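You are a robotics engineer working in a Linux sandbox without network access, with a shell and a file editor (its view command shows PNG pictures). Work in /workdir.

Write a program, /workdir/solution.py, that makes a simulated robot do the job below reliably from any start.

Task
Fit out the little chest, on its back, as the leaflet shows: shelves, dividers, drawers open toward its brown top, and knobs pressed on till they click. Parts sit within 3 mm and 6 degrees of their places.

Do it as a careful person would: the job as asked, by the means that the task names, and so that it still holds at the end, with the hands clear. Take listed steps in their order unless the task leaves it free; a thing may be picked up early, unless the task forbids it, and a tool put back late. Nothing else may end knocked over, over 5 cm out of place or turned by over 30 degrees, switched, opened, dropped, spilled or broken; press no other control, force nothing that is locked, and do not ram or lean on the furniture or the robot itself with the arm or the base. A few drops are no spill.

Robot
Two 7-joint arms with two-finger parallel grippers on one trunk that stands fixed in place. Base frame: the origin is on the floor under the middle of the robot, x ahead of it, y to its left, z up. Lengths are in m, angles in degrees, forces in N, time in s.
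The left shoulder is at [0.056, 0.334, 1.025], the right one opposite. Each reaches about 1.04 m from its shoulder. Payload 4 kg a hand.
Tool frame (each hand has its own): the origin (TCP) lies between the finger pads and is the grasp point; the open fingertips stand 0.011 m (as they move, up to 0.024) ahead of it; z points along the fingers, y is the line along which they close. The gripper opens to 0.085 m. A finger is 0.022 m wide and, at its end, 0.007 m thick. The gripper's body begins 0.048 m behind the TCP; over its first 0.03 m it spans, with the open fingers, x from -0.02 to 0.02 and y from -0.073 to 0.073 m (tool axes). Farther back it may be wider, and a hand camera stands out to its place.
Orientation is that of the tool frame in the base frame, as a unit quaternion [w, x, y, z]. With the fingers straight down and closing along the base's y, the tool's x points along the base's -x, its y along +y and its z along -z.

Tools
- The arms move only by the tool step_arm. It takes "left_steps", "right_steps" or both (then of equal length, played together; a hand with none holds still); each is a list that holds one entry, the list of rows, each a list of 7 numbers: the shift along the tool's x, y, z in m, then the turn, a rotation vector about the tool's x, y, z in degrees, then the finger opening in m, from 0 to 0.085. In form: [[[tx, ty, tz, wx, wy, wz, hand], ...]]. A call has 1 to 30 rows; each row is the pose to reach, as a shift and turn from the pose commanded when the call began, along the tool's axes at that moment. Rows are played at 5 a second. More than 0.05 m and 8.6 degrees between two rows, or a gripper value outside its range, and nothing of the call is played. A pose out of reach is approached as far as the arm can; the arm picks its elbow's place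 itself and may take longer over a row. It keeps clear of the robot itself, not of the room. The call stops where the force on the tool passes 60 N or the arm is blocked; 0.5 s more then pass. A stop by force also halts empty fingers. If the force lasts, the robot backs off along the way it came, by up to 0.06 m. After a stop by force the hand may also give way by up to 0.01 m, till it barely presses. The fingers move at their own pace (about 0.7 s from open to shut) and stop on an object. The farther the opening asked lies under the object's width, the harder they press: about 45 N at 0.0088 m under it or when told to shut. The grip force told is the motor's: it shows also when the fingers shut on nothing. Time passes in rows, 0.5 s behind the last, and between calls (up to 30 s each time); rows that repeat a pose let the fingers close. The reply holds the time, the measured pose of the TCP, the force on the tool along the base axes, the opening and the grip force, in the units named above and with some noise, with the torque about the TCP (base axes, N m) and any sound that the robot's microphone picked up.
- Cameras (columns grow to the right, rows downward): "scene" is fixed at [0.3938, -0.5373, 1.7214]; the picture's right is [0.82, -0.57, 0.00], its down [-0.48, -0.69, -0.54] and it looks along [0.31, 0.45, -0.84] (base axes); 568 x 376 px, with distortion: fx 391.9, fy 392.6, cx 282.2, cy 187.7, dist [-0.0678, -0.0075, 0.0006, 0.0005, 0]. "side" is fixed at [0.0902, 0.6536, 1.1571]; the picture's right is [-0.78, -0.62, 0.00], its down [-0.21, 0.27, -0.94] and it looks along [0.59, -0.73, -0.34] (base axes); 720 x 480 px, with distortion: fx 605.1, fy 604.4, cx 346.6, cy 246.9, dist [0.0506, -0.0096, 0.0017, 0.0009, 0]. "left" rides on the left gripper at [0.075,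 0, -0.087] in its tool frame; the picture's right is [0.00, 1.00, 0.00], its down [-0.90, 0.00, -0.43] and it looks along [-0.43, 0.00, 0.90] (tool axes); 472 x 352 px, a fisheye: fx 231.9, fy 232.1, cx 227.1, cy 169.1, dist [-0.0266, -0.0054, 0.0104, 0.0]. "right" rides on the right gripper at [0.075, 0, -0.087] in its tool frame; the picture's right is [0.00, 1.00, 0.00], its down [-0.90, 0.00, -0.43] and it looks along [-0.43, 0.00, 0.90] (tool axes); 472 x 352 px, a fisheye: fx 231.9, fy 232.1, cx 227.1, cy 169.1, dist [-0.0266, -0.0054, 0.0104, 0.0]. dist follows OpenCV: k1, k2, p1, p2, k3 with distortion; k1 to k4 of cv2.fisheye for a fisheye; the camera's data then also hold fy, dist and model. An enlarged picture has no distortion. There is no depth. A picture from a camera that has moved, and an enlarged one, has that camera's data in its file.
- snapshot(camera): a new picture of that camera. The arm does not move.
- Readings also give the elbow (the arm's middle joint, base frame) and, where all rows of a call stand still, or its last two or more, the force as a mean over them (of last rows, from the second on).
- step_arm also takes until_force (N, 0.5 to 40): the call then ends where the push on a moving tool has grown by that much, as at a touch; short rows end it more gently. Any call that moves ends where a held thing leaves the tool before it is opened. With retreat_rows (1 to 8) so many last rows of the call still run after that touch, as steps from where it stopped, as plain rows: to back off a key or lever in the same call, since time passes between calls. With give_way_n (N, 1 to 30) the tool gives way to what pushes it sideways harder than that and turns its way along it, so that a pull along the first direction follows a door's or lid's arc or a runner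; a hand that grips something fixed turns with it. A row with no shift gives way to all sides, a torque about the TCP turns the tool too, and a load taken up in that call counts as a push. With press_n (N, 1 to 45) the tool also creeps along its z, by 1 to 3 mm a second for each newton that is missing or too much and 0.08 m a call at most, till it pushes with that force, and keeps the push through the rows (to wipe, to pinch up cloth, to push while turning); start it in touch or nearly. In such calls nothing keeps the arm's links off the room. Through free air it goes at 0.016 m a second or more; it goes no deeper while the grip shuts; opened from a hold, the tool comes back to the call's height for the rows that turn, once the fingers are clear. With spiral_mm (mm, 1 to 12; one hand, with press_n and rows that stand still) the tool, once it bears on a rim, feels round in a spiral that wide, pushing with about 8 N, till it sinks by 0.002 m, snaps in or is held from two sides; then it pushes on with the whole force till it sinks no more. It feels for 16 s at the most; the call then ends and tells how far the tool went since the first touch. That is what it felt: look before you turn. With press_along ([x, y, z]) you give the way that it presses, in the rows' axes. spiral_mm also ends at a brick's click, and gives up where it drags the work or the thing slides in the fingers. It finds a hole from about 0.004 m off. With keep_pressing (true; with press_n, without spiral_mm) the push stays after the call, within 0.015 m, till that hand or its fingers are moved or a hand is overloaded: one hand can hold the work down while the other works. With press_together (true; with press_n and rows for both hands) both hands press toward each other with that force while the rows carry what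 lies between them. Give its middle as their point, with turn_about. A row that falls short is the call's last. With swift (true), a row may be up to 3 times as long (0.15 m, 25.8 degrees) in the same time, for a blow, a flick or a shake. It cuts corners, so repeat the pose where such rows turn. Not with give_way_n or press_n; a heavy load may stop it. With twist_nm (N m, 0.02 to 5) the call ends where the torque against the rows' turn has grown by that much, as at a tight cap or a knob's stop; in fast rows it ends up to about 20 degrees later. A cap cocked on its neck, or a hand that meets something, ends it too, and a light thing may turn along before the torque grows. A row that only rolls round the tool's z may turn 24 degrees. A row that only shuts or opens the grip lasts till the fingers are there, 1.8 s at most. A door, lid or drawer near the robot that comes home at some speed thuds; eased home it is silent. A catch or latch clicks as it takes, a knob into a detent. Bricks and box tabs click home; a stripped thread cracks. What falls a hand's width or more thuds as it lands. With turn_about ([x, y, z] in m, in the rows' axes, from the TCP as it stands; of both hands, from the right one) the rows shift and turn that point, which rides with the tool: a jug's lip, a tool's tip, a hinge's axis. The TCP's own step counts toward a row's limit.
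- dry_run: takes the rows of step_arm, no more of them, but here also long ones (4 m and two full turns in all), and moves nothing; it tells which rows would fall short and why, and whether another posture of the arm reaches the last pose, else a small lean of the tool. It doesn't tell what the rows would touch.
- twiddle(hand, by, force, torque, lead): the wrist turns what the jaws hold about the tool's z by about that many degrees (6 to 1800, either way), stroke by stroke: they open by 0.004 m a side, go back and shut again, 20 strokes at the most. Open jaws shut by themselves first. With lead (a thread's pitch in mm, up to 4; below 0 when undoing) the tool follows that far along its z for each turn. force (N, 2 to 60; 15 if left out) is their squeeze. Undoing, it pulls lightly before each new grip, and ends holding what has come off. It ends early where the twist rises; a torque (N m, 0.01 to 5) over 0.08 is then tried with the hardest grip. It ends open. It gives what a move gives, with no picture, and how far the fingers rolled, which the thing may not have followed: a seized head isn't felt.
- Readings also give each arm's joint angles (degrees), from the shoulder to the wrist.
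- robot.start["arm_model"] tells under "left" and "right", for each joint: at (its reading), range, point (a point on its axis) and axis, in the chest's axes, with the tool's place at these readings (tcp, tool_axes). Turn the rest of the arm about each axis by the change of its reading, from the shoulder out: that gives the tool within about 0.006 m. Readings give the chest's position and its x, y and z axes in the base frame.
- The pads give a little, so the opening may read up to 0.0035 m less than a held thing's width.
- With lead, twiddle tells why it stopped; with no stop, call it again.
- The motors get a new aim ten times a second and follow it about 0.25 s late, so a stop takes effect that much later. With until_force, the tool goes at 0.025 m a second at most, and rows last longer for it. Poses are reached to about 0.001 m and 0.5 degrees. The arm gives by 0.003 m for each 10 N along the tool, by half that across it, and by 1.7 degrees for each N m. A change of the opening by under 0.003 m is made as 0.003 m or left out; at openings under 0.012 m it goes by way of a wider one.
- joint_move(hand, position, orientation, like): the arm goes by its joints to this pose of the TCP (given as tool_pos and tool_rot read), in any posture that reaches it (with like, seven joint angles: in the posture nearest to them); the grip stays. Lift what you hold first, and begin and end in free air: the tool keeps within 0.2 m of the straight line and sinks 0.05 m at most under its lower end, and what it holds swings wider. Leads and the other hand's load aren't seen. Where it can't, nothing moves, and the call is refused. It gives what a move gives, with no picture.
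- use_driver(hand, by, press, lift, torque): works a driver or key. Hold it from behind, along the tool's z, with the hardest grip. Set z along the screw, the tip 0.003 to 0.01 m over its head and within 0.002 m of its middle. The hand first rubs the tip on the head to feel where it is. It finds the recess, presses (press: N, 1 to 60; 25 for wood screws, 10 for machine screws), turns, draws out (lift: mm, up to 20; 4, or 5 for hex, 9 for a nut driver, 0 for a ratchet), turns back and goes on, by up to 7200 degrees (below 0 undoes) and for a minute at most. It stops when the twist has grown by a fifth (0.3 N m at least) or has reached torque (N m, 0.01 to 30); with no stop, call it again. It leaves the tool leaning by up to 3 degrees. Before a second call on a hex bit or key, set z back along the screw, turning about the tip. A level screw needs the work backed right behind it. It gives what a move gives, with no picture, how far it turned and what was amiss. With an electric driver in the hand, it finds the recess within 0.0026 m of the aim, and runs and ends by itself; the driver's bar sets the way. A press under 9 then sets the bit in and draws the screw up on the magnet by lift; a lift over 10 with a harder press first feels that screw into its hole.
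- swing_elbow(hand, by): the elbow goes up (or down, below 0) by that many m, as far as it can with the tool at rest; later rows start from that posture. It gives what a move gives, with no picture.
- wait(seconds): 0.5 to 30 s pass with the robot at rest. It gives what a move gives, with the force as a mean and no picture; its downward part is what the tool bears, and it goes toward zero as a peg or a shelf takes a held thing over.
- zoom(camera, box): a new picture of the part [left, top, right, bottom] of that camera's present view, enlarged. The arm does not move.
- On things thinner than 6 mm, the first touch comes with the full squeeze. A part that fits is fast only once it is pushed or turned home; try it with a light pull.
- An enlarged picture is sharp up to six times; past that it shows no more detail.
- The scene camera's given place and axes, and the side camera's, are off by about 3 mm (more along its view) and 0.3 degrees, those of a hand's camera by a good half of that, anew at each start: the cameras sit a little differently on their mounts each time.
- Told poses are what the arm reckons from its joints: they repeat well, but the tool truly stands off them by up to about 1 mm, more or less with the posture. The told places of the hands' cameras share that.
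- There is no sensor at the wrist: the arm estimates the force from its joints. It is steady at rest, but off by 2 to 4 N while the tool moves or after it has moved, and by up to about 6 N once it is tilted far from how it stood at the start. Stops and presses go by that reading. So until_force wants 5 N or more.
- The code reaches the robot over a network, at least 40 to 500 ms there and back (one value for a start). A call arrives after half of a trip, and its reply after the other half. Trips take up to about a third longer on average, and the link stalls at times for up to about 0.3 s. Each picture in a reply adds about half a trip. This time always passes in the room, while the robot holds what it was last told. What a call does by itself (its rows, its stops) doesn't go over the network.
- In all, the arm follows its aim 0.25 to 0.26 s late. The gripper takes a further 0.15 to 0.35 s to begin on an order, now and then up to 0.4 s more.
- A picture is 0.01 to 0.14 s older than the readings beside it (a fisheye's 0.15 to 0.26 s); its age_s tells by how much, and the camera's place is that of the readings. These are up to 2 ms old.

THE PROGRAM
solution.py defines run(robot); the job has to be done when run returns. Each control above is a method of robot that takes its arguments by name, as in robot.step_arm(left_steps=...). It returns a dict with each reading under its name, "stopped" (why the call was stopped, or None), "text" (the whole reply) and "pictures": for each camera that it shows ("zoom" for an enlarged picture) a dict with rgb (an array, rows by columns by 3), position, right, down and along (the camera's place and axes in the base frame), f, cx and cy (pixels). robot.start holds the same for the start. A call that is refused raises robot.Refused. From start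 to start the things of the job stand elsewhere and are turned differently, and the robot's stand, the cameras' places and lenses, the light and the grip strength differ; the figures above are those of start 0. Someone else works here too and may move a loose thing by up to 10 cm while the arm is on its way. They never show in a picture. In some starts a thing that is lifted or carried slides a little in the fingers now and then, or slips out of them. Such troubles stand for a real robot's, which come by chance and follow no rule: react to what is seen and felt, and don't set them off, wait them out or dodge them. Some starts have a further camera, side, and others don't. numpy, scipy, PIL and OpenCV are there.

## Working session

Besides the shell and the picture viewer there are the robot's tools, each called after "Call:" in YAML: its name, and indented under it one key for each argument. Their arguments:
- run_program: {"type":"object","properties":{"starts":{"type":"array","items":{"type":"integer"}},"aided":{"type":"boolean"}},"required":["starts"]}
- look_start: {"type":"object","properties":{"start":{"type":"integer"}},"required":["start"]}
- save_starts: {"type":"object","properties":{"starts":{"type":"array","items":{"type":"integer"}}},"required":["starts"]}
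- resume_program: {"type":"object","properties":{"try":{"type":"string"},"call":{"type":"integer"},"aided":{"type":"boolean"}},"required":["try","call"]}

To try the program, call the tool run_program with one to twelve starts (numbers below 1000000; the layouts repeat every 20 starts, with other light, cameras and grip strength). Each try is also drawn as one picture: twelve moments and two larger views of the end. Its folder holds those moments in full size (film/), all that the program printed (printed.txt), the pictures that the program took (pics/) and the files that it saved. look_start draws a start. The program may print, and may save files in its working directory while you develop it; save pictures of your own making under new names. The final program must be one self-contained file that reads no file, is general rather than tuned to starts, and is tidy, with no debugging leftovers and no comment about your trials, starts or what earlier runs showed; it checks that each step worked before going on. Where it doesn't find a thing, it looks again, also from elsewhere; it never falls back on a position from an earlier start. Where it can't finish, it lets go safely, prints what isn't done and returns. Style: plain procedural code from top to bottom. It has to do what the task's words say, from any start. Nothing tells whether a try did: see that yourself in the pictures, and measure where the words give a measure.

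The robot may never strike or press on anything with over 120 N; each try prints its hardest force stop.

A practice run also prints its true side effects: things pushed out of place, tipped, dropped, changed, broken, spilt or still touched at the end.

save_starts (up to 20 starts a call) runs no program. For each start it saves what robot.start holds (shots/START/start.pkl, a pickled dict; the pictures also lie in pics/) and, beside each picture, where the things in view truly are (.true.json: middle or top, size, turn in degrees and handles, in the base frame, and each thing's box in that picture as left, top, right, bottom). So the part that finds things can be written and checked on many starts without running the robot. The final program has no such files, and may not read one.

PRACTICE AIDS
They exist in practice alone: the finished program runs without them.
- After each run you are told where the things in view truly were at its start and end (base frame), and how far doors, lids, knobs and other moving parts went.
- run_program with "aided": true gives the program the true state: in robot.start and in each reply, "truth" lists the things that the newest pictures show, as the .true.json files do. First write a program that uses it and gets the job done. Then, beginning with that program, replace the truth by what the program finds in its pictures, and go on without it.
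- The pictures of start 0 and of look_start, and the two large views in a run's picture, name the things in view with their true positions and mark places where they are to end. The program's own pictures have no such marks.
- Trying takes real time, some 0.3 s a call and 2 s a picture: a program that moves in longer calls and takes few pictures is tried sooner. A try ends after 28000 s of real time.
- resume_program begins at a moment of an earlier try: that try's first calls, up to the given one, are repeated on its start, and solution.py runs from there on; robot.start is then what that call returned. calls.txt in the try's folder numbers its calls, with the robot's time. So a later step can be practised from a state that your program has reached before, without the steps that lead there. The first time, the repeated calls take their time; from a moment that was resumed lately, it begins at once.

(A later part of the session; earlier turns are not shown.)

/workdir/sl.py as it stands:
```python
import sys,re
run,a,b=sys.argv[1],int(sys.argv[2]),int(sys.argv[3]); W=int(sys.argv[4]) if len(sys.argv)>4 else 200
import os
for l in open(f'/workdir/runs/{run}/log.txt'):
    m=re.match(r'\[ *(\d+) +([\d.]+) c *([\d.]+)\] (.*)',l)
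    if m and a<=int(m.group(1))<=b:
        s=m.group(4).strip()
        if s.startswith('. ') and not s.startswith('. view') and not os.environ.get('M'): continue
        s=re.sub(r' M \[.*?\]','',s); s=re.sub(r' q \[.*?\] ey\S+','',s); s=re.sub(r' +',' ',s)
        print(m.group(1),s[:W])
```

Call:
run_program:
  starts: [60,74,62,40,54,42]

```text
start 60: the program ran to its end; ended at 276 s after 105 calls; force stops 0; side effects: none; picture: runs/014_start60/film.png
truly, at the start (base frame, m): chest shelf middle [0.765, 0.245, 0.794], turned -90.0 degrees; chest shelf middle [0.815, 0.245, 0.794], turned -90.0 degrees; chest divider middle [0.69, 0.235, 0.797], turned -90.0 degrees; chest divider middle [0.69, 0.19, 0.797], turned -90.0 degrees; chest divider middle [0.69, 0.145, 0.797], turned -90.0 degrees; red little drawer middle [0.723, -0.48, 0.794], turned 156.0 degrees; yellow little drawer middle [0.572, 0.156, 0.803], turned -87.0 degrees; blue little drawer middle [0.715, -0.17, 0.803], turned 0.0 degrees; green little drawer middle [0.689, -0.301, 0.803], turned -5.0 degrees; pink little drawer middle [0.62, -0.185, 0.803], turned -90.0 degrees; purple little drawer middle [0.934, -0.196, 0.794], turned -116.0 degrees; drawer knob middle [0.578, -0.333, 0.778], turned -101.0 degrees; drawer knob middle [0.563, -0.267, 0.778], turned -178.0 degrees; drawer knob middle [0.733, 0.299, 0.778], turned 171.0 degrees; drawer knob middle [0.675, 0.367, 0.778], turned 45.0 degrees; drawer knob middle [0.629, 0.342, 0.778], turned 25.0 degrees
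truly, at the end (base frame, m): chest shelf middle [0.765, 0.245, 0.794], turned -90.0 degrees; chest shelf middle [0.815, 0.245, 0.794], turned -90.0 degrees; chest divider middle [0.69, 0.235, 0.797], turned -90.0 degrees; chest divider middle [0.69, 0.19, 0.797], turned -90.0 degrees; chest divider middle [0.69, 0.145, 0.797], turned -90.0 degrees; red little drawer middle [0.721, -0.481, 0.794], turned 158.0 degrees; yellow little drawer middle [0.572, 0.156, 0.803], turned -87.0 degrees; blue little drawer middle [0.715, -0.17, 0.803], turned 0.0 degrees; green little drawer middle [0.689, -0.301, 0.803], turned -5.0 degrees; pink little drawer middle [0.62, -0.185, 0.803], turned -90.0 degrees; purple little drawer middle [0.629, -0.379, 0.849], turned 149.0 degrees; drawer knob middle [0.578, -0.333, 0.778], turned -101.0 degrees; drawer knob middle [0.563, -0.267, 0.778], turned -178.0 degrees; drawer knob middle [0.733, 0.299, 0.778], turned 171.0 degrees; drawer knob middle [0.675, 0.367, 0.778], turned 45.0 degrees; drawer knob middle [0.629, 0.342, 0.778], turned 25.0 degrees
Not done: shelf, shelf, divider, divider, divider, red, yellow, blue, green, pink, knob, knob, knob, knob, knob, knob

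start 74: the program ran to its end; ended at 473 s after 180 calls; force stops 0; side effects: none; picture: runs/014_start74/film.png
truly, at the start (base frame, m): chest shelf middle [0.715, 0.345, 0.794], turned -90.0 degrees; chest shelf middle [0.765, 0.345, 0.794], turned -90.0 degrees; chest divider middle [0.64, 0.335, 0.797], turned -90.0 degrees; chest divider middle [0.64, 0.29, 0.797], turned -90.0 degrees; chest divider middle [0.64, 0.245, 0.797], turned -90.0 degrees; red little drawer middle [0.518, -0.216, 0.803], turned 165.0 degrees; yellow little drawer middle [0.653, 0.482, 0.803], turned -87.0 degrees; blue little drawer middle [0.665, -0.07, 0.803], turned 0.0 degrees; green little drawer middle [0.599, -0.302, 0.803], turned -57.0 degrees; pink little drawer middle [0.57, -0.085, 0.803], turned -90.0 degrees; purple little drawer middle [0.841, -0.103, 0.794], turned 90.0 degrees; drawer knob middle [0.556, -0.377, 0.769], turned -111.0 degrees; drawer knob middle [0.737, -0.198, 0.778], turned -81.0 degrees; drawer knob middle [0.492, 0.287, 0.778], turned -40.0 degrees; drawer knob middle [0.633, 0.362, 0.778], turned 102.0 degrees; drawer knob middle [0.51, 0.489, 0.778], turned -60.0 degrees
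truly, at the end (base frame, m): chest shelf middle [0.717, 0.345, 0.794], turned -90.0 degrees; chest shelf middle [0.765, 0.345, 0.794], turned -90.0 degrees; chest divider middle [0.643, 0.335, 0.802], turned -90.0 degrees; chest divider middle [0.64, 0.29, 0.797], turned -90.0 degrees; chest divider middle [0.64, 0.245, 0.797], turned -90.0 degrees; red little drawer middle [0.518, -0.216, 0.803], turned 165.0 degrees; yellow little drawer middle [0.707, 0.569, 0.781], turned -26.0 degrees; blue little drawer middle [0.665, -0.07, 0.803], turned 0.0 degrees; green little drawer middle [0.599, -0.302, 0.803], turned -57.0 degrees; pink little drawer middle [0.57, -0.085, 0.803], turned -90.0 degrees; purple little drawer middle [0.561, 0.32, 0.803], turned 90.0 degrees; drawer knob middle [0.556, -0.377, 0.769], turned -111.0 degrees; drawer knob middle [0.737, -0.198, 0.778], turned -80.0 degrees; drawer knob middle [0.492, 0.287, 0.778], turned -40.0 degrees; drawer knob middle [0.633, 0.362, 0.778], turned 102.0 degrees; drawer knob middle [0.51, 0.489, 0.778], turned -60.0 degrees
Not done: shelf, shelf, divider, divider, divider, red, yellow, blue, green, pink, knob, knob, knob, knob, knob, knob

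start 62: the program ran to its end; ended at 400 s after 141 calls; force stops 0; side effects: none; picture: runs/014_start62/film.png
truly, at the start (base frame, m): chest shelf middle [0.715, 0.295, 0.794], turned -90.0 degrees; chest shelf middle [0.765, 0.295, 0.794], turned -90.0 degrees; chest divider middle [0.64, 0.285, 0.797], turned -90.0 degrees; chest divider middle [0.64, 0.24, 0.797], turned -90.0 degrees; chest divider middle [0.64, 0.195, 0.797], turned -90.0 degrees; red little drawer middle [0.665, -0.21, 0.803], turned 90.0 degrees; yellow little drawer middle [0.59, 0.393, 0.803], turned -49.0 degrees; blue little drawer middle [0.665, -0.12, 0.803], turned 0.0 degrees; green little drawer middle [0.645, -0.316, 0.803], turned 140.0 degrees; pink little drawer middle [0.509, -0.209, 0.803], turned -129.0 degrees; purple little drawer middle [0.828, -0.199, 0.799], turned -82.0 degrees; drawer knob middle [0.731, -0.308, 0.778], turned -12.0 degrees; drawer knob middle [0.598, -0.215, 0.778], turned -56.0 degrees; drawer knob middle [0.486, 0.282, 0.778], turned -146.0 degrees; drawer knob middle [0.501, 0.23, 0.778], turned -19.0 degrees; drawer knob middle [0.48, 0.324, 0.778], turned -44.0 degrees
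truly, at the end (base frame, m): chest shelf middle [0.715, 0.295, 0.794], turned -90.0 degrees; chest shelf middle [0.765, 0.295, 0.794], turned -90.0 degrees; chest divider middle [0.64, 0.285, 0.797], turned -90.0 degrees; chest divider middle [0.64, 0.24, 0.797], turned -90.0 degrees; chest divider middle [0.64, 0.195, 0.797], turned -90.0 degrees; red little drawer middle [0.665, -0.21, 0.803], turned 90.0 degrees; yellow little drawer middle [0.59, 0.393, 0.803], turned -49.0 degrees; blue little drawer middle [0.665, -0.12, 0.803], turned 0.0 degrees; green little drawer middle [0.645, -0.316, 0.803], turned 140.0 degrees; pink little drawer middle [0.509, -0.209, 0.803], turned -129.0 degrees; purple little drawer middle [0.56, 0.25, 0.803], turned -90.0 degrees; drawer knob middle [0.731, -0.308, 0.778], turned -12.0 degrees; drawer knob middle [0.598, -0.215, 0.778], turned -56.0 degrees; drawer knob middle [0.486, 0.282, 0.778], turned -146.0 degrees; drawer knob middle [0.501, 0.23, 0.778], turned -19.0 degrees; drawer knob middle [0.48, 0.324, 0.778], turned -44.0 degrees
Not done: shelf, shelf, divider, divider, divider, red, yellow, blue, green, pink, knob, knob, knob, knob, knob, knob

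start 40: the program ran to its end; ended at 660 s after 224 calls; force stops 0; side effects: none; picture: runs/014_start40/film.png
truly, at the start (base frame, m): chest shelf middle [0.765, 0.245, 0.794], turned -90.0 degrees; chest shelf middle [0.815, 0.245, 0.794], turned -90.0 degrees; chest divider middle [0.69, 0.235, 0.797], turned -90.0 degrees; chest divider middle [0.69, 0.19, 0.797], turned -90.0 degrees; chest divider middle [0.69, 0.145, 0.797], turned -90.0 degrees; red little drawer middle [0.723, -0.48, 0.794], turned 156.0 degrees; yellow little drawer middle [0.572, 0.156, 0.803], turned -87.0 degrees; blue little drawer middle [0.715, -0.17, 0.803], turned 0.0 degrees; green little drawer middle [0.689, -0.301, 0.803], turned -5.0 degrees; pink little drawer middle [0.62, -0.185, 0.803], turned -90.0 degrees; purple little drawer middle [0.934, -0.196, 0.794], turned -116.0 degrees; drawer knob middle [0.578, -0.333, 0.778], turned -101.0 degrees; drawer knob middle [0.563, -0.267, 0.778], turned -178.0 degrees; drawer knob middle [0.733, 0.299, 0.778], turned 171.0 degrees; drawer knob middle [0.675, 0.367, 0.778], turned 45.0 degrees; drawer knob middle [0.629, 0.342, 0.778], turned 25.0 degrees
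truly, at the end (base frame, m): chest shelf middle [0.765, 0.245, 0.794], turned -90.0 degrees; chest shelf middle [0.815, 0.245, 0.794], turned -90.0 degrees; chest divider middle [0.69, 0.235, 0.797], turned -90.0 degrees; chest divider middle [0.69, 0.19, 0.797], turned -90.0 degrees; chest divider middle [0.69, 0.145, 0.797], turned -90.0 degrees; red little drawer middle [0.723, -0.48, 0.794], turned 156.0 degrees; yellow little drawer middle [0.572, 0.156, 0.803], turned -87.0 degrees; blue little drawer middle [0.715, -0.17, 0.803], turned 0.0 degrees; green little drawer middle [0.689, -0.301, 0.803], turned -5.0 degrees; pink little drawer middle [0.62, -0.185, 0.803], turned -90.0 degrees; purple little drawer middle [0.97, -0.238, 0.781], turned -122.0 degrees; drawer knob middle [0.578, -0.333, 0.778], turned -101.0 degrees; drawer knob middle [0.563, -0.267, 0.778], turned -178.0 degrees; drawer knob middle [0.733, 0.299, 0.778], turned 171.0 degrees; drawer knob middle [0.675, 0.367, 0.778], turned 45.0 degrees; drawer knob middle [0.629, 0.342, 0.778], turned 25.0 degrees
Not done: shelf, shelf, divider, divider, divider, red, yellow, blue, green, pink, purple, knob, knob, knob, knob, knob, knob

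start 54: the program ran to its end; ended at 362 s after 134 calls; force stops 0; side effects: none; picture: runs/014_start54/film.png
truly, at the start (base frame, m): chest shelf middle [0.715, 0.345, 0.794], turned -90.0 degrees; chest shelf middle [0.765, 0.345, 0.794], turned -90.0 degrees; chest divider middle [0.64, 0.335, 0.797], turned -90.0 degrees; chest divider middle [0.64, 0.29, 0.797], turned -90.0 degrees; chest divider middle [0.64, 0.245, 0.797], turned -90.0 degrees; red little drawer middle [0.518, -0.216, 0.803], turned 165.0 degrees; yellow little drawer middle [0.653, 0.482, 0.803], turned -87.0 degrees; blue little drawer middle [0.665, -0.07, 0.803], turned 0.0 degrees; green little drawer middle [0.599, -0.302, 0.803], turned -57.0 degrees; pink little drawer middle [0.57, -0.085, 0.803], turned -90.0 degrees; purple little drawer middle [0.841, -0.103, 0.794], turned 90.0 degrees; drawer knob middle [0.556, -0.378, 0.769], turned -111.0 degrees; drawer knob middle [0.737, -0.198, 0.778], turned -81.0 degrees; drawer knob middle [0.492, 0.287, 0.778], turned -40.0 degrees; drawer knob middle [0.633, 0.362, 0.778], turned 102.0 degrees; drawer knob middle [0.51, 0.489, 0.778], turned -60.0 degrees
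truly, at the end (base frame, m): chest shelf middle [0.715, 0.345, 0.794], turned -90.0 degrees; chest shelf middle [0.765, 0.345, 0.794], turned -90.0 degrees; chest divider middle [0.64, 0.335, 0.797], turned -90.0 degrees; chest divider middle [0.64, 0.29, 0.797], turned -90.0 degrees; chest divider middle [0.64, 0.245, 0.797], turned -90.0 degrees; red little drawer middle [0.518, -0.216, 0.803], turned 165.0 degrees; yellow little drawer middle [0.653, 0.482, 0.803], turned -87.0 degrees; blue little drawer middle [0.665, -0.07, 0.803], turned 0.0 degrees; green little drawer middle [0.599, -0.302, 0.803], turned -57.0 degrees; pink little drawer middle [0.57, -0.085, 0.803], turned -90.0 degrees; purple little drawer middle [0.56, 0.32, 0.803], turned 90.0 degrees; drawer knob middle [0.556, -0.378, 0.769], turned -111.0 degrees; drawer knob middle [0.737, -0.198, 0.778], turned -81.0 degrees; drawer knob middle [0.492, 0.287, 0.778], turned -40.0 degrees; drawer knob middle [0.633, 0.362, 0.778], turned 102.0 degrees; drawer knob middle [0.51, 0.489, 0.778], turned -60.0 degrees
Not done: shelf, shelf, divider, divider, divider, red, yellow, blue, green, pink, knob, knob, knob, knob, knob, knob

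start 42: the program ran to its end; ended at 313 s after 111 calls; force stops 0; side effects: none; picture: runs/014_start42/film.png
truly, at the start (base frame, m): chest shelf middle [0.715, 0.295, 0.794], turned -90.0 degrees; chest shelf middle [0.765, 0.295, 0.794], turned -90.0 degrees; chest divider middle [0.64, 0.285, 0.797], turned -90.0 degrees; chest divider middle [0.64, 0.24, 0.797], turned -90.0 degrees; chest divider middle [0.64, 0.195, 0.797], turned -90.0 degrees; red little drawer middle [0.665, -0.21, 0.803], turned 90.0 degrees; yellow little drawer middle [0.59, 0.393, 0.803], turned -49.0 degrees; blue little drawer middle [0.665, -0.12, 0.803], turned 0.0 degrees; green little drawer middle [0.645, -0.316, 0.803], turned 140.0 degrees; pink little drawer middle [0.509, -0.209, 0.803], turned -129.0 degrees; purple little drawer middle [0.828, -0.199, 0.799], turned -82.0 degrees; drawer knob middle [0.731, -0.308, 0.778], turned -12.0 degrees; drawer knob middle [0.598, -0.215, 0.778], turned -56.0 degrees; drawer knob middle [0.486, 0.282, 0.778], turned -146.0 degrees; drawer knob middle [0.501, 0.23, 0.778], turned -19.0 degrees; drawer knob middle [0.48, 0.324, 0.778], turned -44.0 degrees
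truly, at the end (base frame, m): chest shelf middle [0.715, 0.295, 0.794], turned -90.0 degrees; chest shelf middle [0.765, 0.295, 0.794], turned -90.0 degrees; chest divider middle [0.64, 0.285, 0.797], turned -90.0 degrees; chest divider middle [0.64, 0.24, 0.797], turned -90.0 degrees; chest divider middle [0.64, 0.195, 0.797], turned -90.0 degrees; red little drawer middle [0.665, -0.21, 0.803], turned 90.0 degrees; yellow little drawer middle [0.59, 0.393, 0.803], turned -49.0 degrees; blue little drawer middle [0.665, -0.12, 0.803], turned 0.0 degrees; green little drawer middle [0.645, -0.316, 0.803], turned 140.0 degrees; pink little drawer middle [0.509, -0.209, 0.803], turned -129.0 degrees; purple little drawer middle [0.541, 0.331, 0.803], turned -60.0 degrees; drawer knob middle [0.731, -0.308, 0.778], turned -12.0 degrees; drawer knob middle [0.598, -0.215, 0.778], turned -56.0 degrees; drawer knob middle [0.486, 0.282, 0.778], turned -146.0 degrees; drawer knob middle [0.501, 0.23, 0.778], turned -19.0 degrees; drawer knob middle [0.48, 0.324, 0.778], turned -44.0 degrees
Not done: shelf, shelf, divider, divider, divider, red, yellow, blue, green, pink, knob, knob, knob, knob, knob, knob
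```

```bash
cd /workdir && for r in 60 74 62 40 54 42; do echo == $r; grep "JOB\|DROPP\|LOST\|SHOVE\|hold purple\|WOULD\|stopped\|REFUSED\|heard\|take p" runs/014_start$r/log.txt | sed 's/ F \[.*\] w/ w/; s/q \[.*ey[-0-9.]*//; s/cost 0//; s/  */ /g; s/ c *[0-9.]*\]/]/' | cut -c1-130; done
```

```text
== 60
[ 38 123.3] JOB purple right w6 tilt 35,35 STAGE [ 630.1 -380.4 800.3] [ 0. 0. 180.]
[ 42 133.1] take purple backing 0.83 moved (-0.37 0.84 -0.51 | 0.20 0.06 -0.03) flat True
[ 49 145.3] DROPPING purple 4 [ 895.4 -219. 995.8] [ 0.7 3.6 -125.6]
[ 50 147.8] . r n1 [ 0.888 -0.221 1.05 ] err [0.3 0.3 0.1] 0.1 w17.9 T ['heard: thud']
[ 51 149.2] LOST purple [ 0.896 -0.219 0.802]
[ 65 182.7] JOB purple right w60 tilt 55,35 STAGE [ 630.1 -380.4 849.6] [-60. -90. 0.]
[ 69 196.0] take purple backing 0.87 moved (0.56 0.63 -0.22 | 0.04 -0.07 -0.12) flat True
[ 76 218.1] hold purple backing 0.89 (0.01 1.06 -1.15 | 0.08 -0.39 0.57)
[ 84 231.7] JOB purple right w42 tilt 65,25 seat [631.1 -0.4 812.4] [ -0. -0. -90.]
[ 88 244.1] take purple backing 0.94 moved (-1.07 1.91 2.57 | 0.12 0.04 -0.01) flat True
[ 92 250.7] WOULD FIT
[ 96 254.2] hold purple backing 0.89 (-0.31 1.18 0.09 | -0.15 -0.38 -0.04)
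== 74
[ 38 118.5] JOB purple right w6 tilt 25,25 STAGE [ 640.8 -180.1 799.2] [ 0. 0. -150.]
[ 42 132.8] take purple backing 0.78 moved (0.51 -0.84 -0.49 | -0.37 -0.06 0.21) flat True
[ 49 143.0] DROPPING purple 2 [ 825.4 -116.7 903.8] [ 2.9 3. 98.9]
[ 50 144.2] . r n1 [ 0.826 -0.114 0.96 ] err [-0.2 -0.2 0.2] 0.3 w18.0 T ['heard: thud']
[ 51 145.5] LOST purple [ 0.825 -0.117 0.801]
[ 69 200.8] JOB purple right w70 tilt 25,25 STAGE [ 640.8 -180.1 790. ] [ 90. 0. -150.]
[ 73 212.1] take purple backing 0.89 moved (0.22 -0.75 -0.57 | 0.10 -0.03 0.07) flat True
[ 81 229.9] hold purple backing 0.50 (5.85 -1.86 5.44 | 0.10 2.85 16.04)
[ 83 236.4] . r n10 [ 0.675 -0.176 0.82 ] err [0. 0.2 8.5] 0.1 w62.8 T {'until_force': 8} ["stopped in row 9 (right hand): the for
[ 90 248.2] JOB purple right w60 tilt 25,65 STAGE [560.8 319.9 848.6] [-90. 90. 0.]
[ 94 258.2] take purple backing 0.92 moved (-0.05 -0.19 -1.53 | -0.11 -0.08 0.00) flat True
[101 269.9] REFUSED it found no way there; nothing moved
[103 276.9] REFUSED it found no way there; nothing moved
[106 280.9] . r n1 [0.557 0.294 0.96 ] err [0. 0. 0.1] 0.0 w67.2 T ['heard: thud']
[133 355.9] JOB purple left w42 tilt 58,35 STAGE [580.8 419.9 848.6] [-90. -90. 0.]
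[137 385.9] take purple backing 0.86 moved (0.95 0.00 0.29 | 0.56 0.29 -0.06) flat False
[142 393.8] REFUSED it found no way there; nothing moved
[146 406.2] hold purple backing 0.79 (-0.46 -0.26 1.27 | 0.00 0.37 -0.08)
[154 419.1] JOB purple left w42 tilt 65,25 seat [581.8 99.9 811.3] [ -0. 0. -90.]
[158 429.3] take purple backing 0.93 moved (-0.86 1.08 0.59 | 0.01 0.04 0.11) flat True
[162 436.1] WOULD FIT
[163 437.4] REFUSED it found no way there; nothing moved
[167 448.2] hold purple backing 0.86 (-0.30 0.78 0.20 | -0.07 -0.75 -0.23)
[169 452.5] . l n11 [0.562 0.326 0.837] err [ 0.3 -0.7 3.6] 0.3 w41.5 T {'until_force': 8} ["stopped in row 11 (left hand): the fo
== 62
[ 38 117.4] JOB purple right w6 tilt 25,35 STAGE [560.3 250.1 799.7] [ 0. 0. -90.]
[ 42 134.6] take purple backing 0.80 moved (-0.18 0.90 0.32 | -0.19 -0.09 0.11) flat False
[ 51 149.8] DROPPING purple 2 [ 814.9 -156.7 912.4] [-11. 0.1 -83.2]
[ 52 151.3] . r n1 [ 0.82 -0.157 0.968] err [ 0.3 -0. 0.2] 0.3 w17.9 T ['heard: thud']
[ 53 152.8] LOST purple [ 0.815 -0.156 0.801]
[ 73 205.7] JOB purple right w70 tilt 21,25 STAGE [560.3 250.1 790.4] [-90. 0. -90.]
[ 77 238.0] take purple backing 0.90 moved (-0.78 -0.35 -0.06 | -0.06 0.12 -0.47) flat False
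[ 85 254.1] hold purple backing 0.62 (-3.73 -4.04 -0.16 | 2.69 0.68 -1.08)
[ 87 260.0] . r n14 [0.554 0.282 0.813] err [ 0. 0.2 27.5] 0.1 w65.6 T {'until_force': 8} ["stopped in row 9 (right hand): the for
[ 88 261.9] . r n8 [0.553 0.282 0.813] err [-0.1 0.2 27.4] 0.2 w65.6 T {'until_force': 14} ["stopped in row 5 (right hand): the fo
[ 96 279.4] JOB purple left w60 tilt 25,65 STAGE [ 540.3 -109.9 849. ] [-60. -90. 0.]
[100 294.6] take purple backing 0.82 moved (1.29 0.47 0.10 | -0.01 0.04 0.20) flat True
[110 320.2] hold purple backing 0.89 (-0.42 0.68 -0.35 | 0.10 0.05 -0.22)
[120 342.3] JOB purple right w42 tilt 65,25 seat [581.2 50.1 811.8] [ -0. 0. -90.]
[126 362.9] take purple backing 0.92 moved (-0.88 0.60 1.14 | -0.55 0.13 -0.00) flat True
[130 370.4] WOULD FIT
[134 379.6] hold purple backing 0.80 (-0.63 0.88 -0.50 | -0.11 -1.02 0.13)
== 40
[ 38 120.6] JOB purple right w6 tilt 35,35 STAGE [ 628.6 -380.4 799.2] [ 0. 0. 180.]
[ 42 130.1] take purple backing 0.88 moved (-0.01 1.04 -0.77 | 0.20 0.02 -0.06) flat True
[ 48 139.5] DROPPING purple 2 [ 917.4 -207.5 997.6] [ 2.9 3.5 -120.5]
[ 49 141.0] . r n1 [ 0.908 -0.209 1.053] err [ 0.1 -0. 0.1] 0.3 w17.9 T ['heard: thud']
[ 50 142.4] LOST purple [ 0.917 -0.208 0.801]
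[ 67 189.3] JOB purple None
[ 67 189.3] SHOVE purple [0. 0.02 0. ]
[ 83 238.2] JOB purple None
[ 83 238.2] SHOVE purple [0. 0.02 0. ]
[ 98 282.9] JOB purple None
[ 98 282.9] SHOVE purple [0. 0.02 0. ]
[114 331.1] JOB purple None
[114 331.1] SHOVE purple [0. 0.02 0. ]
[129 377.2] JOB purple None
[129 377.2] SHOVE purple [0. 0.02 0. ]
[144 420.8] JOB purple None
[144 420.8] SHOVE purple [0. 0.02 0. ]
[158 464.2] JOB purple None
[158 464.2] SHOVE purple [0. 0.02 0. ]
[170 501.5] JOB purple None
[170 501.5] SHOVE purple [0. 0.02 0. ]
[183 538.9] JOB purple None
[183 538.9] SHOVE purple [0. 0.02 0. ]
[197 577.6] JOB purple None
[197 577.6] SHOVE purple [0. 0.02 0. ]
[209 612.6] JOB purple None
[209 612.6] SHOVE purple [0. 0.02 0. ]
== 54
[ 38 116.7] JOB purple right w6 tilt 25,25 STAGE [ 640. -180.2 799.3] [ 0. 0. -150.]
[ 42 131.6] take purple backing 0.79 moved (0.48 -0.72 -0.73 | -0.43 0.04 0.09) flat True
[ 48 141.3] DROPPING purple 0 [ 841.3 -103.2 910.5] [-0.3 0. 89.9]
[ 50 144.2] LOST purple [ 0.841 -0.103 0.801]
[ 68 203.1] JOB purple right w64 tilt 22,22 STAGE [560. 319.8 790. ] [-90. 0. 90.]
[ 72 215.9] take purple backing 0.73 moved (1.10 0.55 -0.17 | -0.03 0.07 0.13) flat True
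[ 83 234.4] hold purple backing 0.84 (-0.67 0.86 0.06 | -0.06 -0.51 0.11)
[ 93 258.1] JOB purple left w60 tilt 45,45 STAGE [580. 419.8 848.6] [-30. -90. 0.]
[ 97 268.0] take purple backing 0.84 moved (0.48 -0.03 0.45 | 0.02 0.10 -0.13) flat True
[105 285.2] hold purple backing 0.85 (-1.39 1.55 0.15 | 0.01 -0.02 -0.40)
[113 301.1] JOB purple left w42 tilt 55,35 seat [581. 99.9 811.4] [ -0. 0. -90.]
[117 311.2] take purple backing 0.92 moved (-1.17 -1.10 0.78 | 0.02 -0.01 -0.10) flat True
[121 318.4] WOULD FIT
[125 334.0] hold purple backing 0.89 (0.54 0.39 -0.13 | -0.03 -0.36 -0.02)
== 42
[ 38 126.7] JOB purple right w6 tilt 25,35 STAGE [560.5 249.7 800. ] [ 0. 0. -90.]
[ 42 143.4] take purple backing 0.79 moved (0.08 1.24 0.18 | -0.08 -0.04 0.17) flat False
[ 51 158.0] DROPPING purple 0 [ 827.7 -200.1 917.4] [-10.1 0.8 -82.3]
[ 52 159.4] . r n1 [ 0.833 -0.201 0.973] err [ 0. -0.2 0.2] 0.1 w18.0 T ['heard: thud']
[ 53 160.9] LOST purple [ 0.828 -0.2 0.802]
[ 67 210.3] JOB purple right w6 tilt 25,25 STAGE [560.5 249.7 800. ] [ 0. 0. -90.]
[ 71 225.8] take purple backing 0.84 moved (-0.22 0.50 -1.29 | 0.16 0.02 0.15) flat True
[ 80 242.2] hold purple backing 0.75 (0.92 -0.01 -0.50 | -0.93 0.88 0.22)
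[ 90 265.1] JOB purple left w42 tilt 0,0 seat [581.5 49.7 812.1] [ 0. -0. -90.]
[ 94 276.9] take purple backing 0.83 moved (-0.32 -1.69 -0.54 | -0.31 -0.00 0.19) flat True
[ 98 284.0] WOULD FIT
[102 288.7] hold purple backing 0.82 (0.80 -0.38 -0.40 | 0.03 -0.96 -0.16)
```

```bash
cd /workdir && python3 sl.py 014_start74 90 146 200 | grep -v "view\|chest\|rack\|edge"
```

```text
90 inspect purple [ 648.9 -182.2 790.5] [ 90.1 0.2 -147.3] [(0.63, 0.83), (0.88, 0.96), (0.89, 0.96), (0.88, 0.96), (0.74, 0.85), (0.34, 0.51)]
90 JOB purple right cost 0 w60 tilt 25,65 STAGE [560.8 319.9 848.6] [-90. 90. 0.]
94 take purple backing 0.92 moved (-0.05 -0.19 -1.53 | -0.11 -0.08 0.00) flat True
101 REFUSED it found no way there; nothing moved
103 REFUSED it found no way there; nothing moved
115 inspect purple None [(0.28, 0.02), (0.4, 0.11), (0.4, 0.13), (0.44, 0.04), (0.44, 0.13), (0.4, 0.07)]
124 hunt 0.100 [0.5813, 0.2944, 0.9863] True v22 purple [621.8 393.3 806.1] [ 159.4 0.2 -147.1] [(0.67, 0.67), (0.57, 0.58), (0.56, 0.57), (0.55, 0.61), (0.55, 0.53), (0.54, 0.49)]
133 hunt 0.015 [0.6218, 0.3933, 0.8061] True v25 purple [621.8 393.8 805.5] [ 159. 0.1 -147.1] [(0.53, 0.58), (0.56, 0.57), (0.52, 0.54), (0.8, 0.84), (0.8, 0.84), (0.79, 0.84)]
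133 JOB purple left cost 0 w42 tilt 58,35 STAGE [580.8 419.9 848.6] [-90. -90. 0.]
137 take purple backing 0.86 moved (0.95 0.00 0.29 | 0.56 0.29 -0.06) flat False
142 REFUSED it found no way there; nothing moved
146 hold purple backing 0.79 (-0.46 -0.26 1.27 | 0.00 0.37 -0.08)
```

View /workdir/runs/014_start74/film.png

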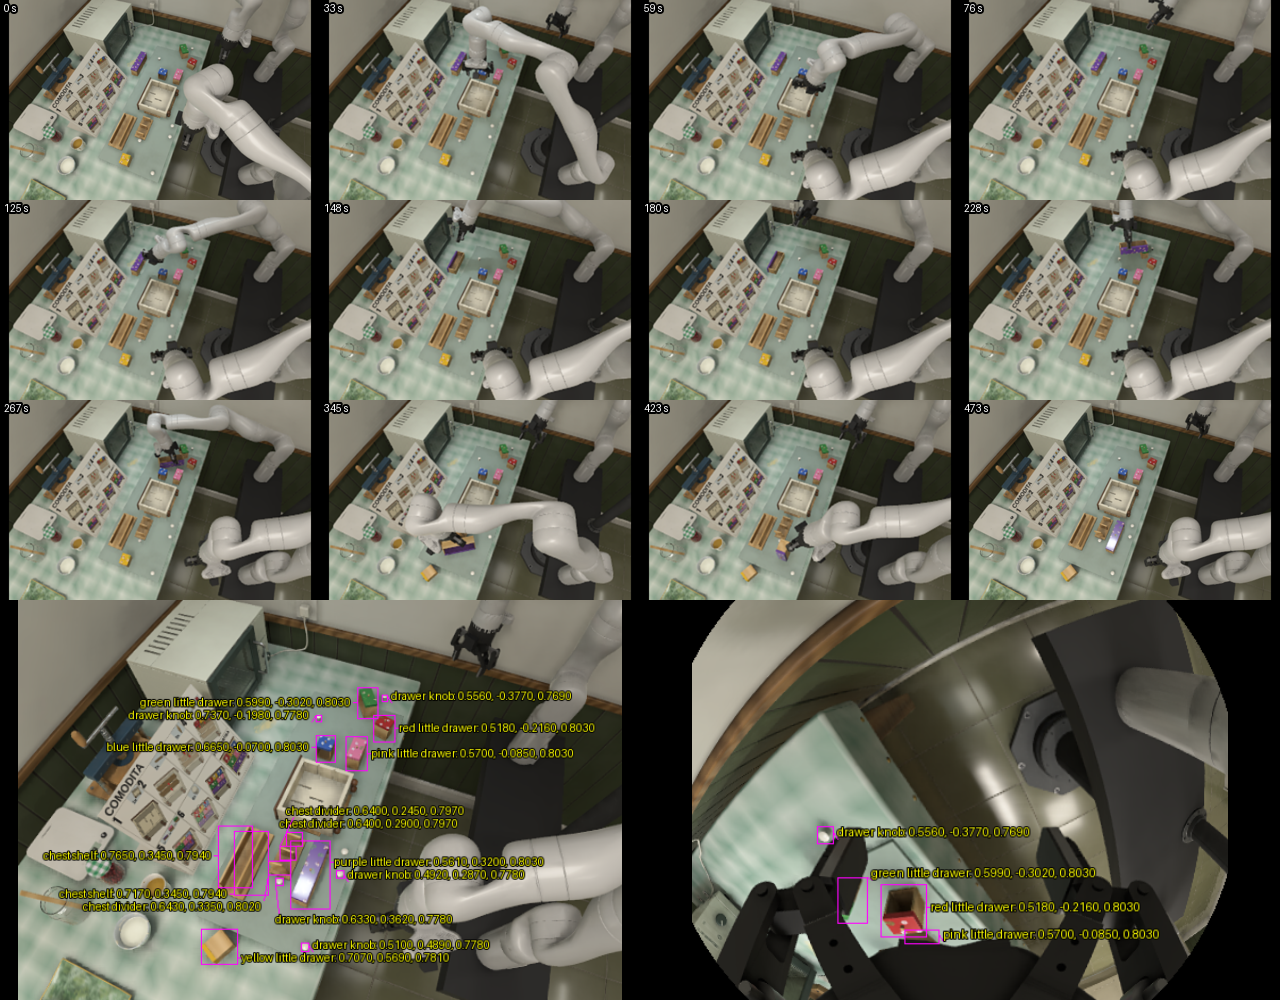

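```bash
cd /workdir && ls && cp z_debug_plain.py src/z_debug.py && cat build.sh && wc -l src/*.py && cat src/z_debug.py
```

```text
__pycache__
base0.py
base1.py
build.sh
dev.py
e1.py
e2.py
ed.py
exp_joint.py
fitchest.py
foot.py
gl.py
htest.py
huestat.py
hunttest.py
kbias.py
kset.py
ktest.py
kview.py
lastview.py
lg.py
mark.py
mont.py
nonetest.py
ov.py
pecks.py
pecks2.py
pics
plantest.py
rack.py
room.py
rows.py
runs
shots
showfit.py
sl.py
sol_v8.py
solution.py
src
src_v10
src_v11
src_v12
src_v8
src_v9
start0
stocktest.py
t1.py
t2.py
t3.py
t4.py
t5.py
t6.py
t7.py
t8.py
tint.py
tint2.py
truescore.py
truth.py
v
vt.py
z_debug_plain.py
#!/bin/bash
cd /workdir
if [ "$1" = final ]; then cat src/[a-y]_*.py | grep -v '#DBG$' > solution.py; else cat src/[a-z]_*.py > solution.py; fi
python3 -m py_compile solution.py && wc -l solution.py
   544 src/a_head.py
   422 src/b_vision.py
   420 src/c_find.py
   262 src/d_plan.py
   465 src/e_work.py
    64 src/z_debug.py
  2177 total


# ---- development aids
import pickle, sys, time, warnings
warnings.filterwarnings("ignore", "Gimbal")
np.set_printoptions(suppress=True, linewidth=220)
VIEWS = []
CPU = [time.process_time()]
CALLS = [0]
LOG = []
def log(*a):
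    if not LOG: LOG.append(open("log.txt", "w"))
    print("[%3d %6.1f c%5.1f]" % (CALLS[0], S.reading.get("time", 0) if hasattr(S, "reading") else 0, time.process_time() - CPU[0]), *a, flush=True, file=LOG[0])
def pstr(T):
    return "None" if T is None else "%s %s" % (np.round(T[:3, 3] * 1000, 1), np.round(Rotation.from_matrix(T[:3, :3]).as_euler("xyz", degrees=True), 1))
def dstr(A, B):
    d = difference(A, B)
    return "(%.2f %.2f %.2f | %.2f %.2f %.2f)" % (*(d[:3] * 1000), *d[3:])
def log_move(hand, aim, n, touching, options):
    CALLS[0] += 1
    r = S.reading; T = tool(hand)
    extra = [l for l in LAST["reply"]["text"].split("\n") if not l.startswith(("left_", "right_", "time", "chest", "left joints", "right joints", "stops so"))]
    q = r[hand + "_joint angles"]
    log("   .", hand[0], "n%d" % n, np.round(T[:3, 3], 3), "err", np.round((T[:3, 3] - aim[:3, 3]) * 1000, 1), "%.1f" % apart(T, aim)[1], "F", r[hand + "_force"], "M", r[hand + "_wrist_torque"],
        "w%.1f" % (1000 * r[hand + "_grip_width"]), "q", [int(q[i]) for i in (2, 3, 4, 5, 6)], "ey%.2f" % r[hand + "_elbow"][1], "T" if touching else "", options or "", extra or "")
def log_view(view):
    CALLS[0] += 1
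    view.n = len(VIEWS)
    VIEWS.append(dict({k: v for k, v in vars(view).items() if k not in ("maps", "rgb", "known_edges", "known_faces")}, tools={h: tool(h) for h in HANDS}, widths={h: S.reading[h + "_grip_width"] for h in HANDS},
                      parts=[(p.name, p.pose, p.placed, not p.racked) for p in S.parts], racks={k: r.pose for k, r in S.racks.items()},
                      load={h: l and (next(i for i, p in enumerate(S.parts) if p is l.part), l.hold, l.width) for h, l in S.load.items()}))
    log("   . view", view.n, view.hand, "f%.0f" % view.f)
    with open("views.pkl", "wb") as f:
        pickle.dump(dict(views=VIEWS, mount=S.mount, shoulder=S.shoulder, mount_error=S.mount_error, arm_error=S.arm_error, chest=S.chest, bench=S.bench), f)
LAST = {}
def log_reply(reply):
    LAST["reply"] = reply
    CALLS[0] += reply is not S.reading
def log_solve(step, res, weight, pixel):
    LAST.update(step=step, res=res, weight=weight, pixel=pixel)
CAND = []
def log_candidate(part, pose, backing, alike):
    CAND.append((part.name, pose, backing, alike))
def log_part(what, part):
    log(what, part.name, pstr(part.pose), [(round(float(b), 2), round(float(l), 2)) for _, _, b, l in CAND[-6:]]); CAND.clear()
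def log_job(part, job):
    if not job: return log("JOB", part.name, job)
    g, e = job.source @ job.gripping, job.target @ job.carrying
    log("JOB", part.name, job.hand, "cost 0 w%.0f tilt %.0f,%.0f" % (job.width * 1000, np.degrees(np.arccos(min(1, -g[2, 2]))), np.degrees(np.arccos(min(1, -e[2, 2])))), "PASS" if job.passing else "seat" if job.seat else "STAGE", pstr(job.target))

DROP = 0.3
_swing = swing
def swing(hand, goal):
    load = S.load[hand]
    if DROP and load and not hasattr(load.part, "fell"):
        random = LAST.setdefault("random", np.random.default_rng(int(S.chest[0, 3] * 1e6)))
        load.part.fell = True
        if random.random() < DROP:
            k = int(random.choice([0, 24, 24] + list(random.integers(25, size=4))))
            _swing(hand, swept(hand, S.aim[hand], goal)[k])
            log("DROPPING", load.part.name, k, pstr(tool(hand) @ load.hold))
            grip(hand, min(load.width + 0.012, FULL_OPEN)); grip(hand, 0)
            return False
    return _swing(hand, goal)
```

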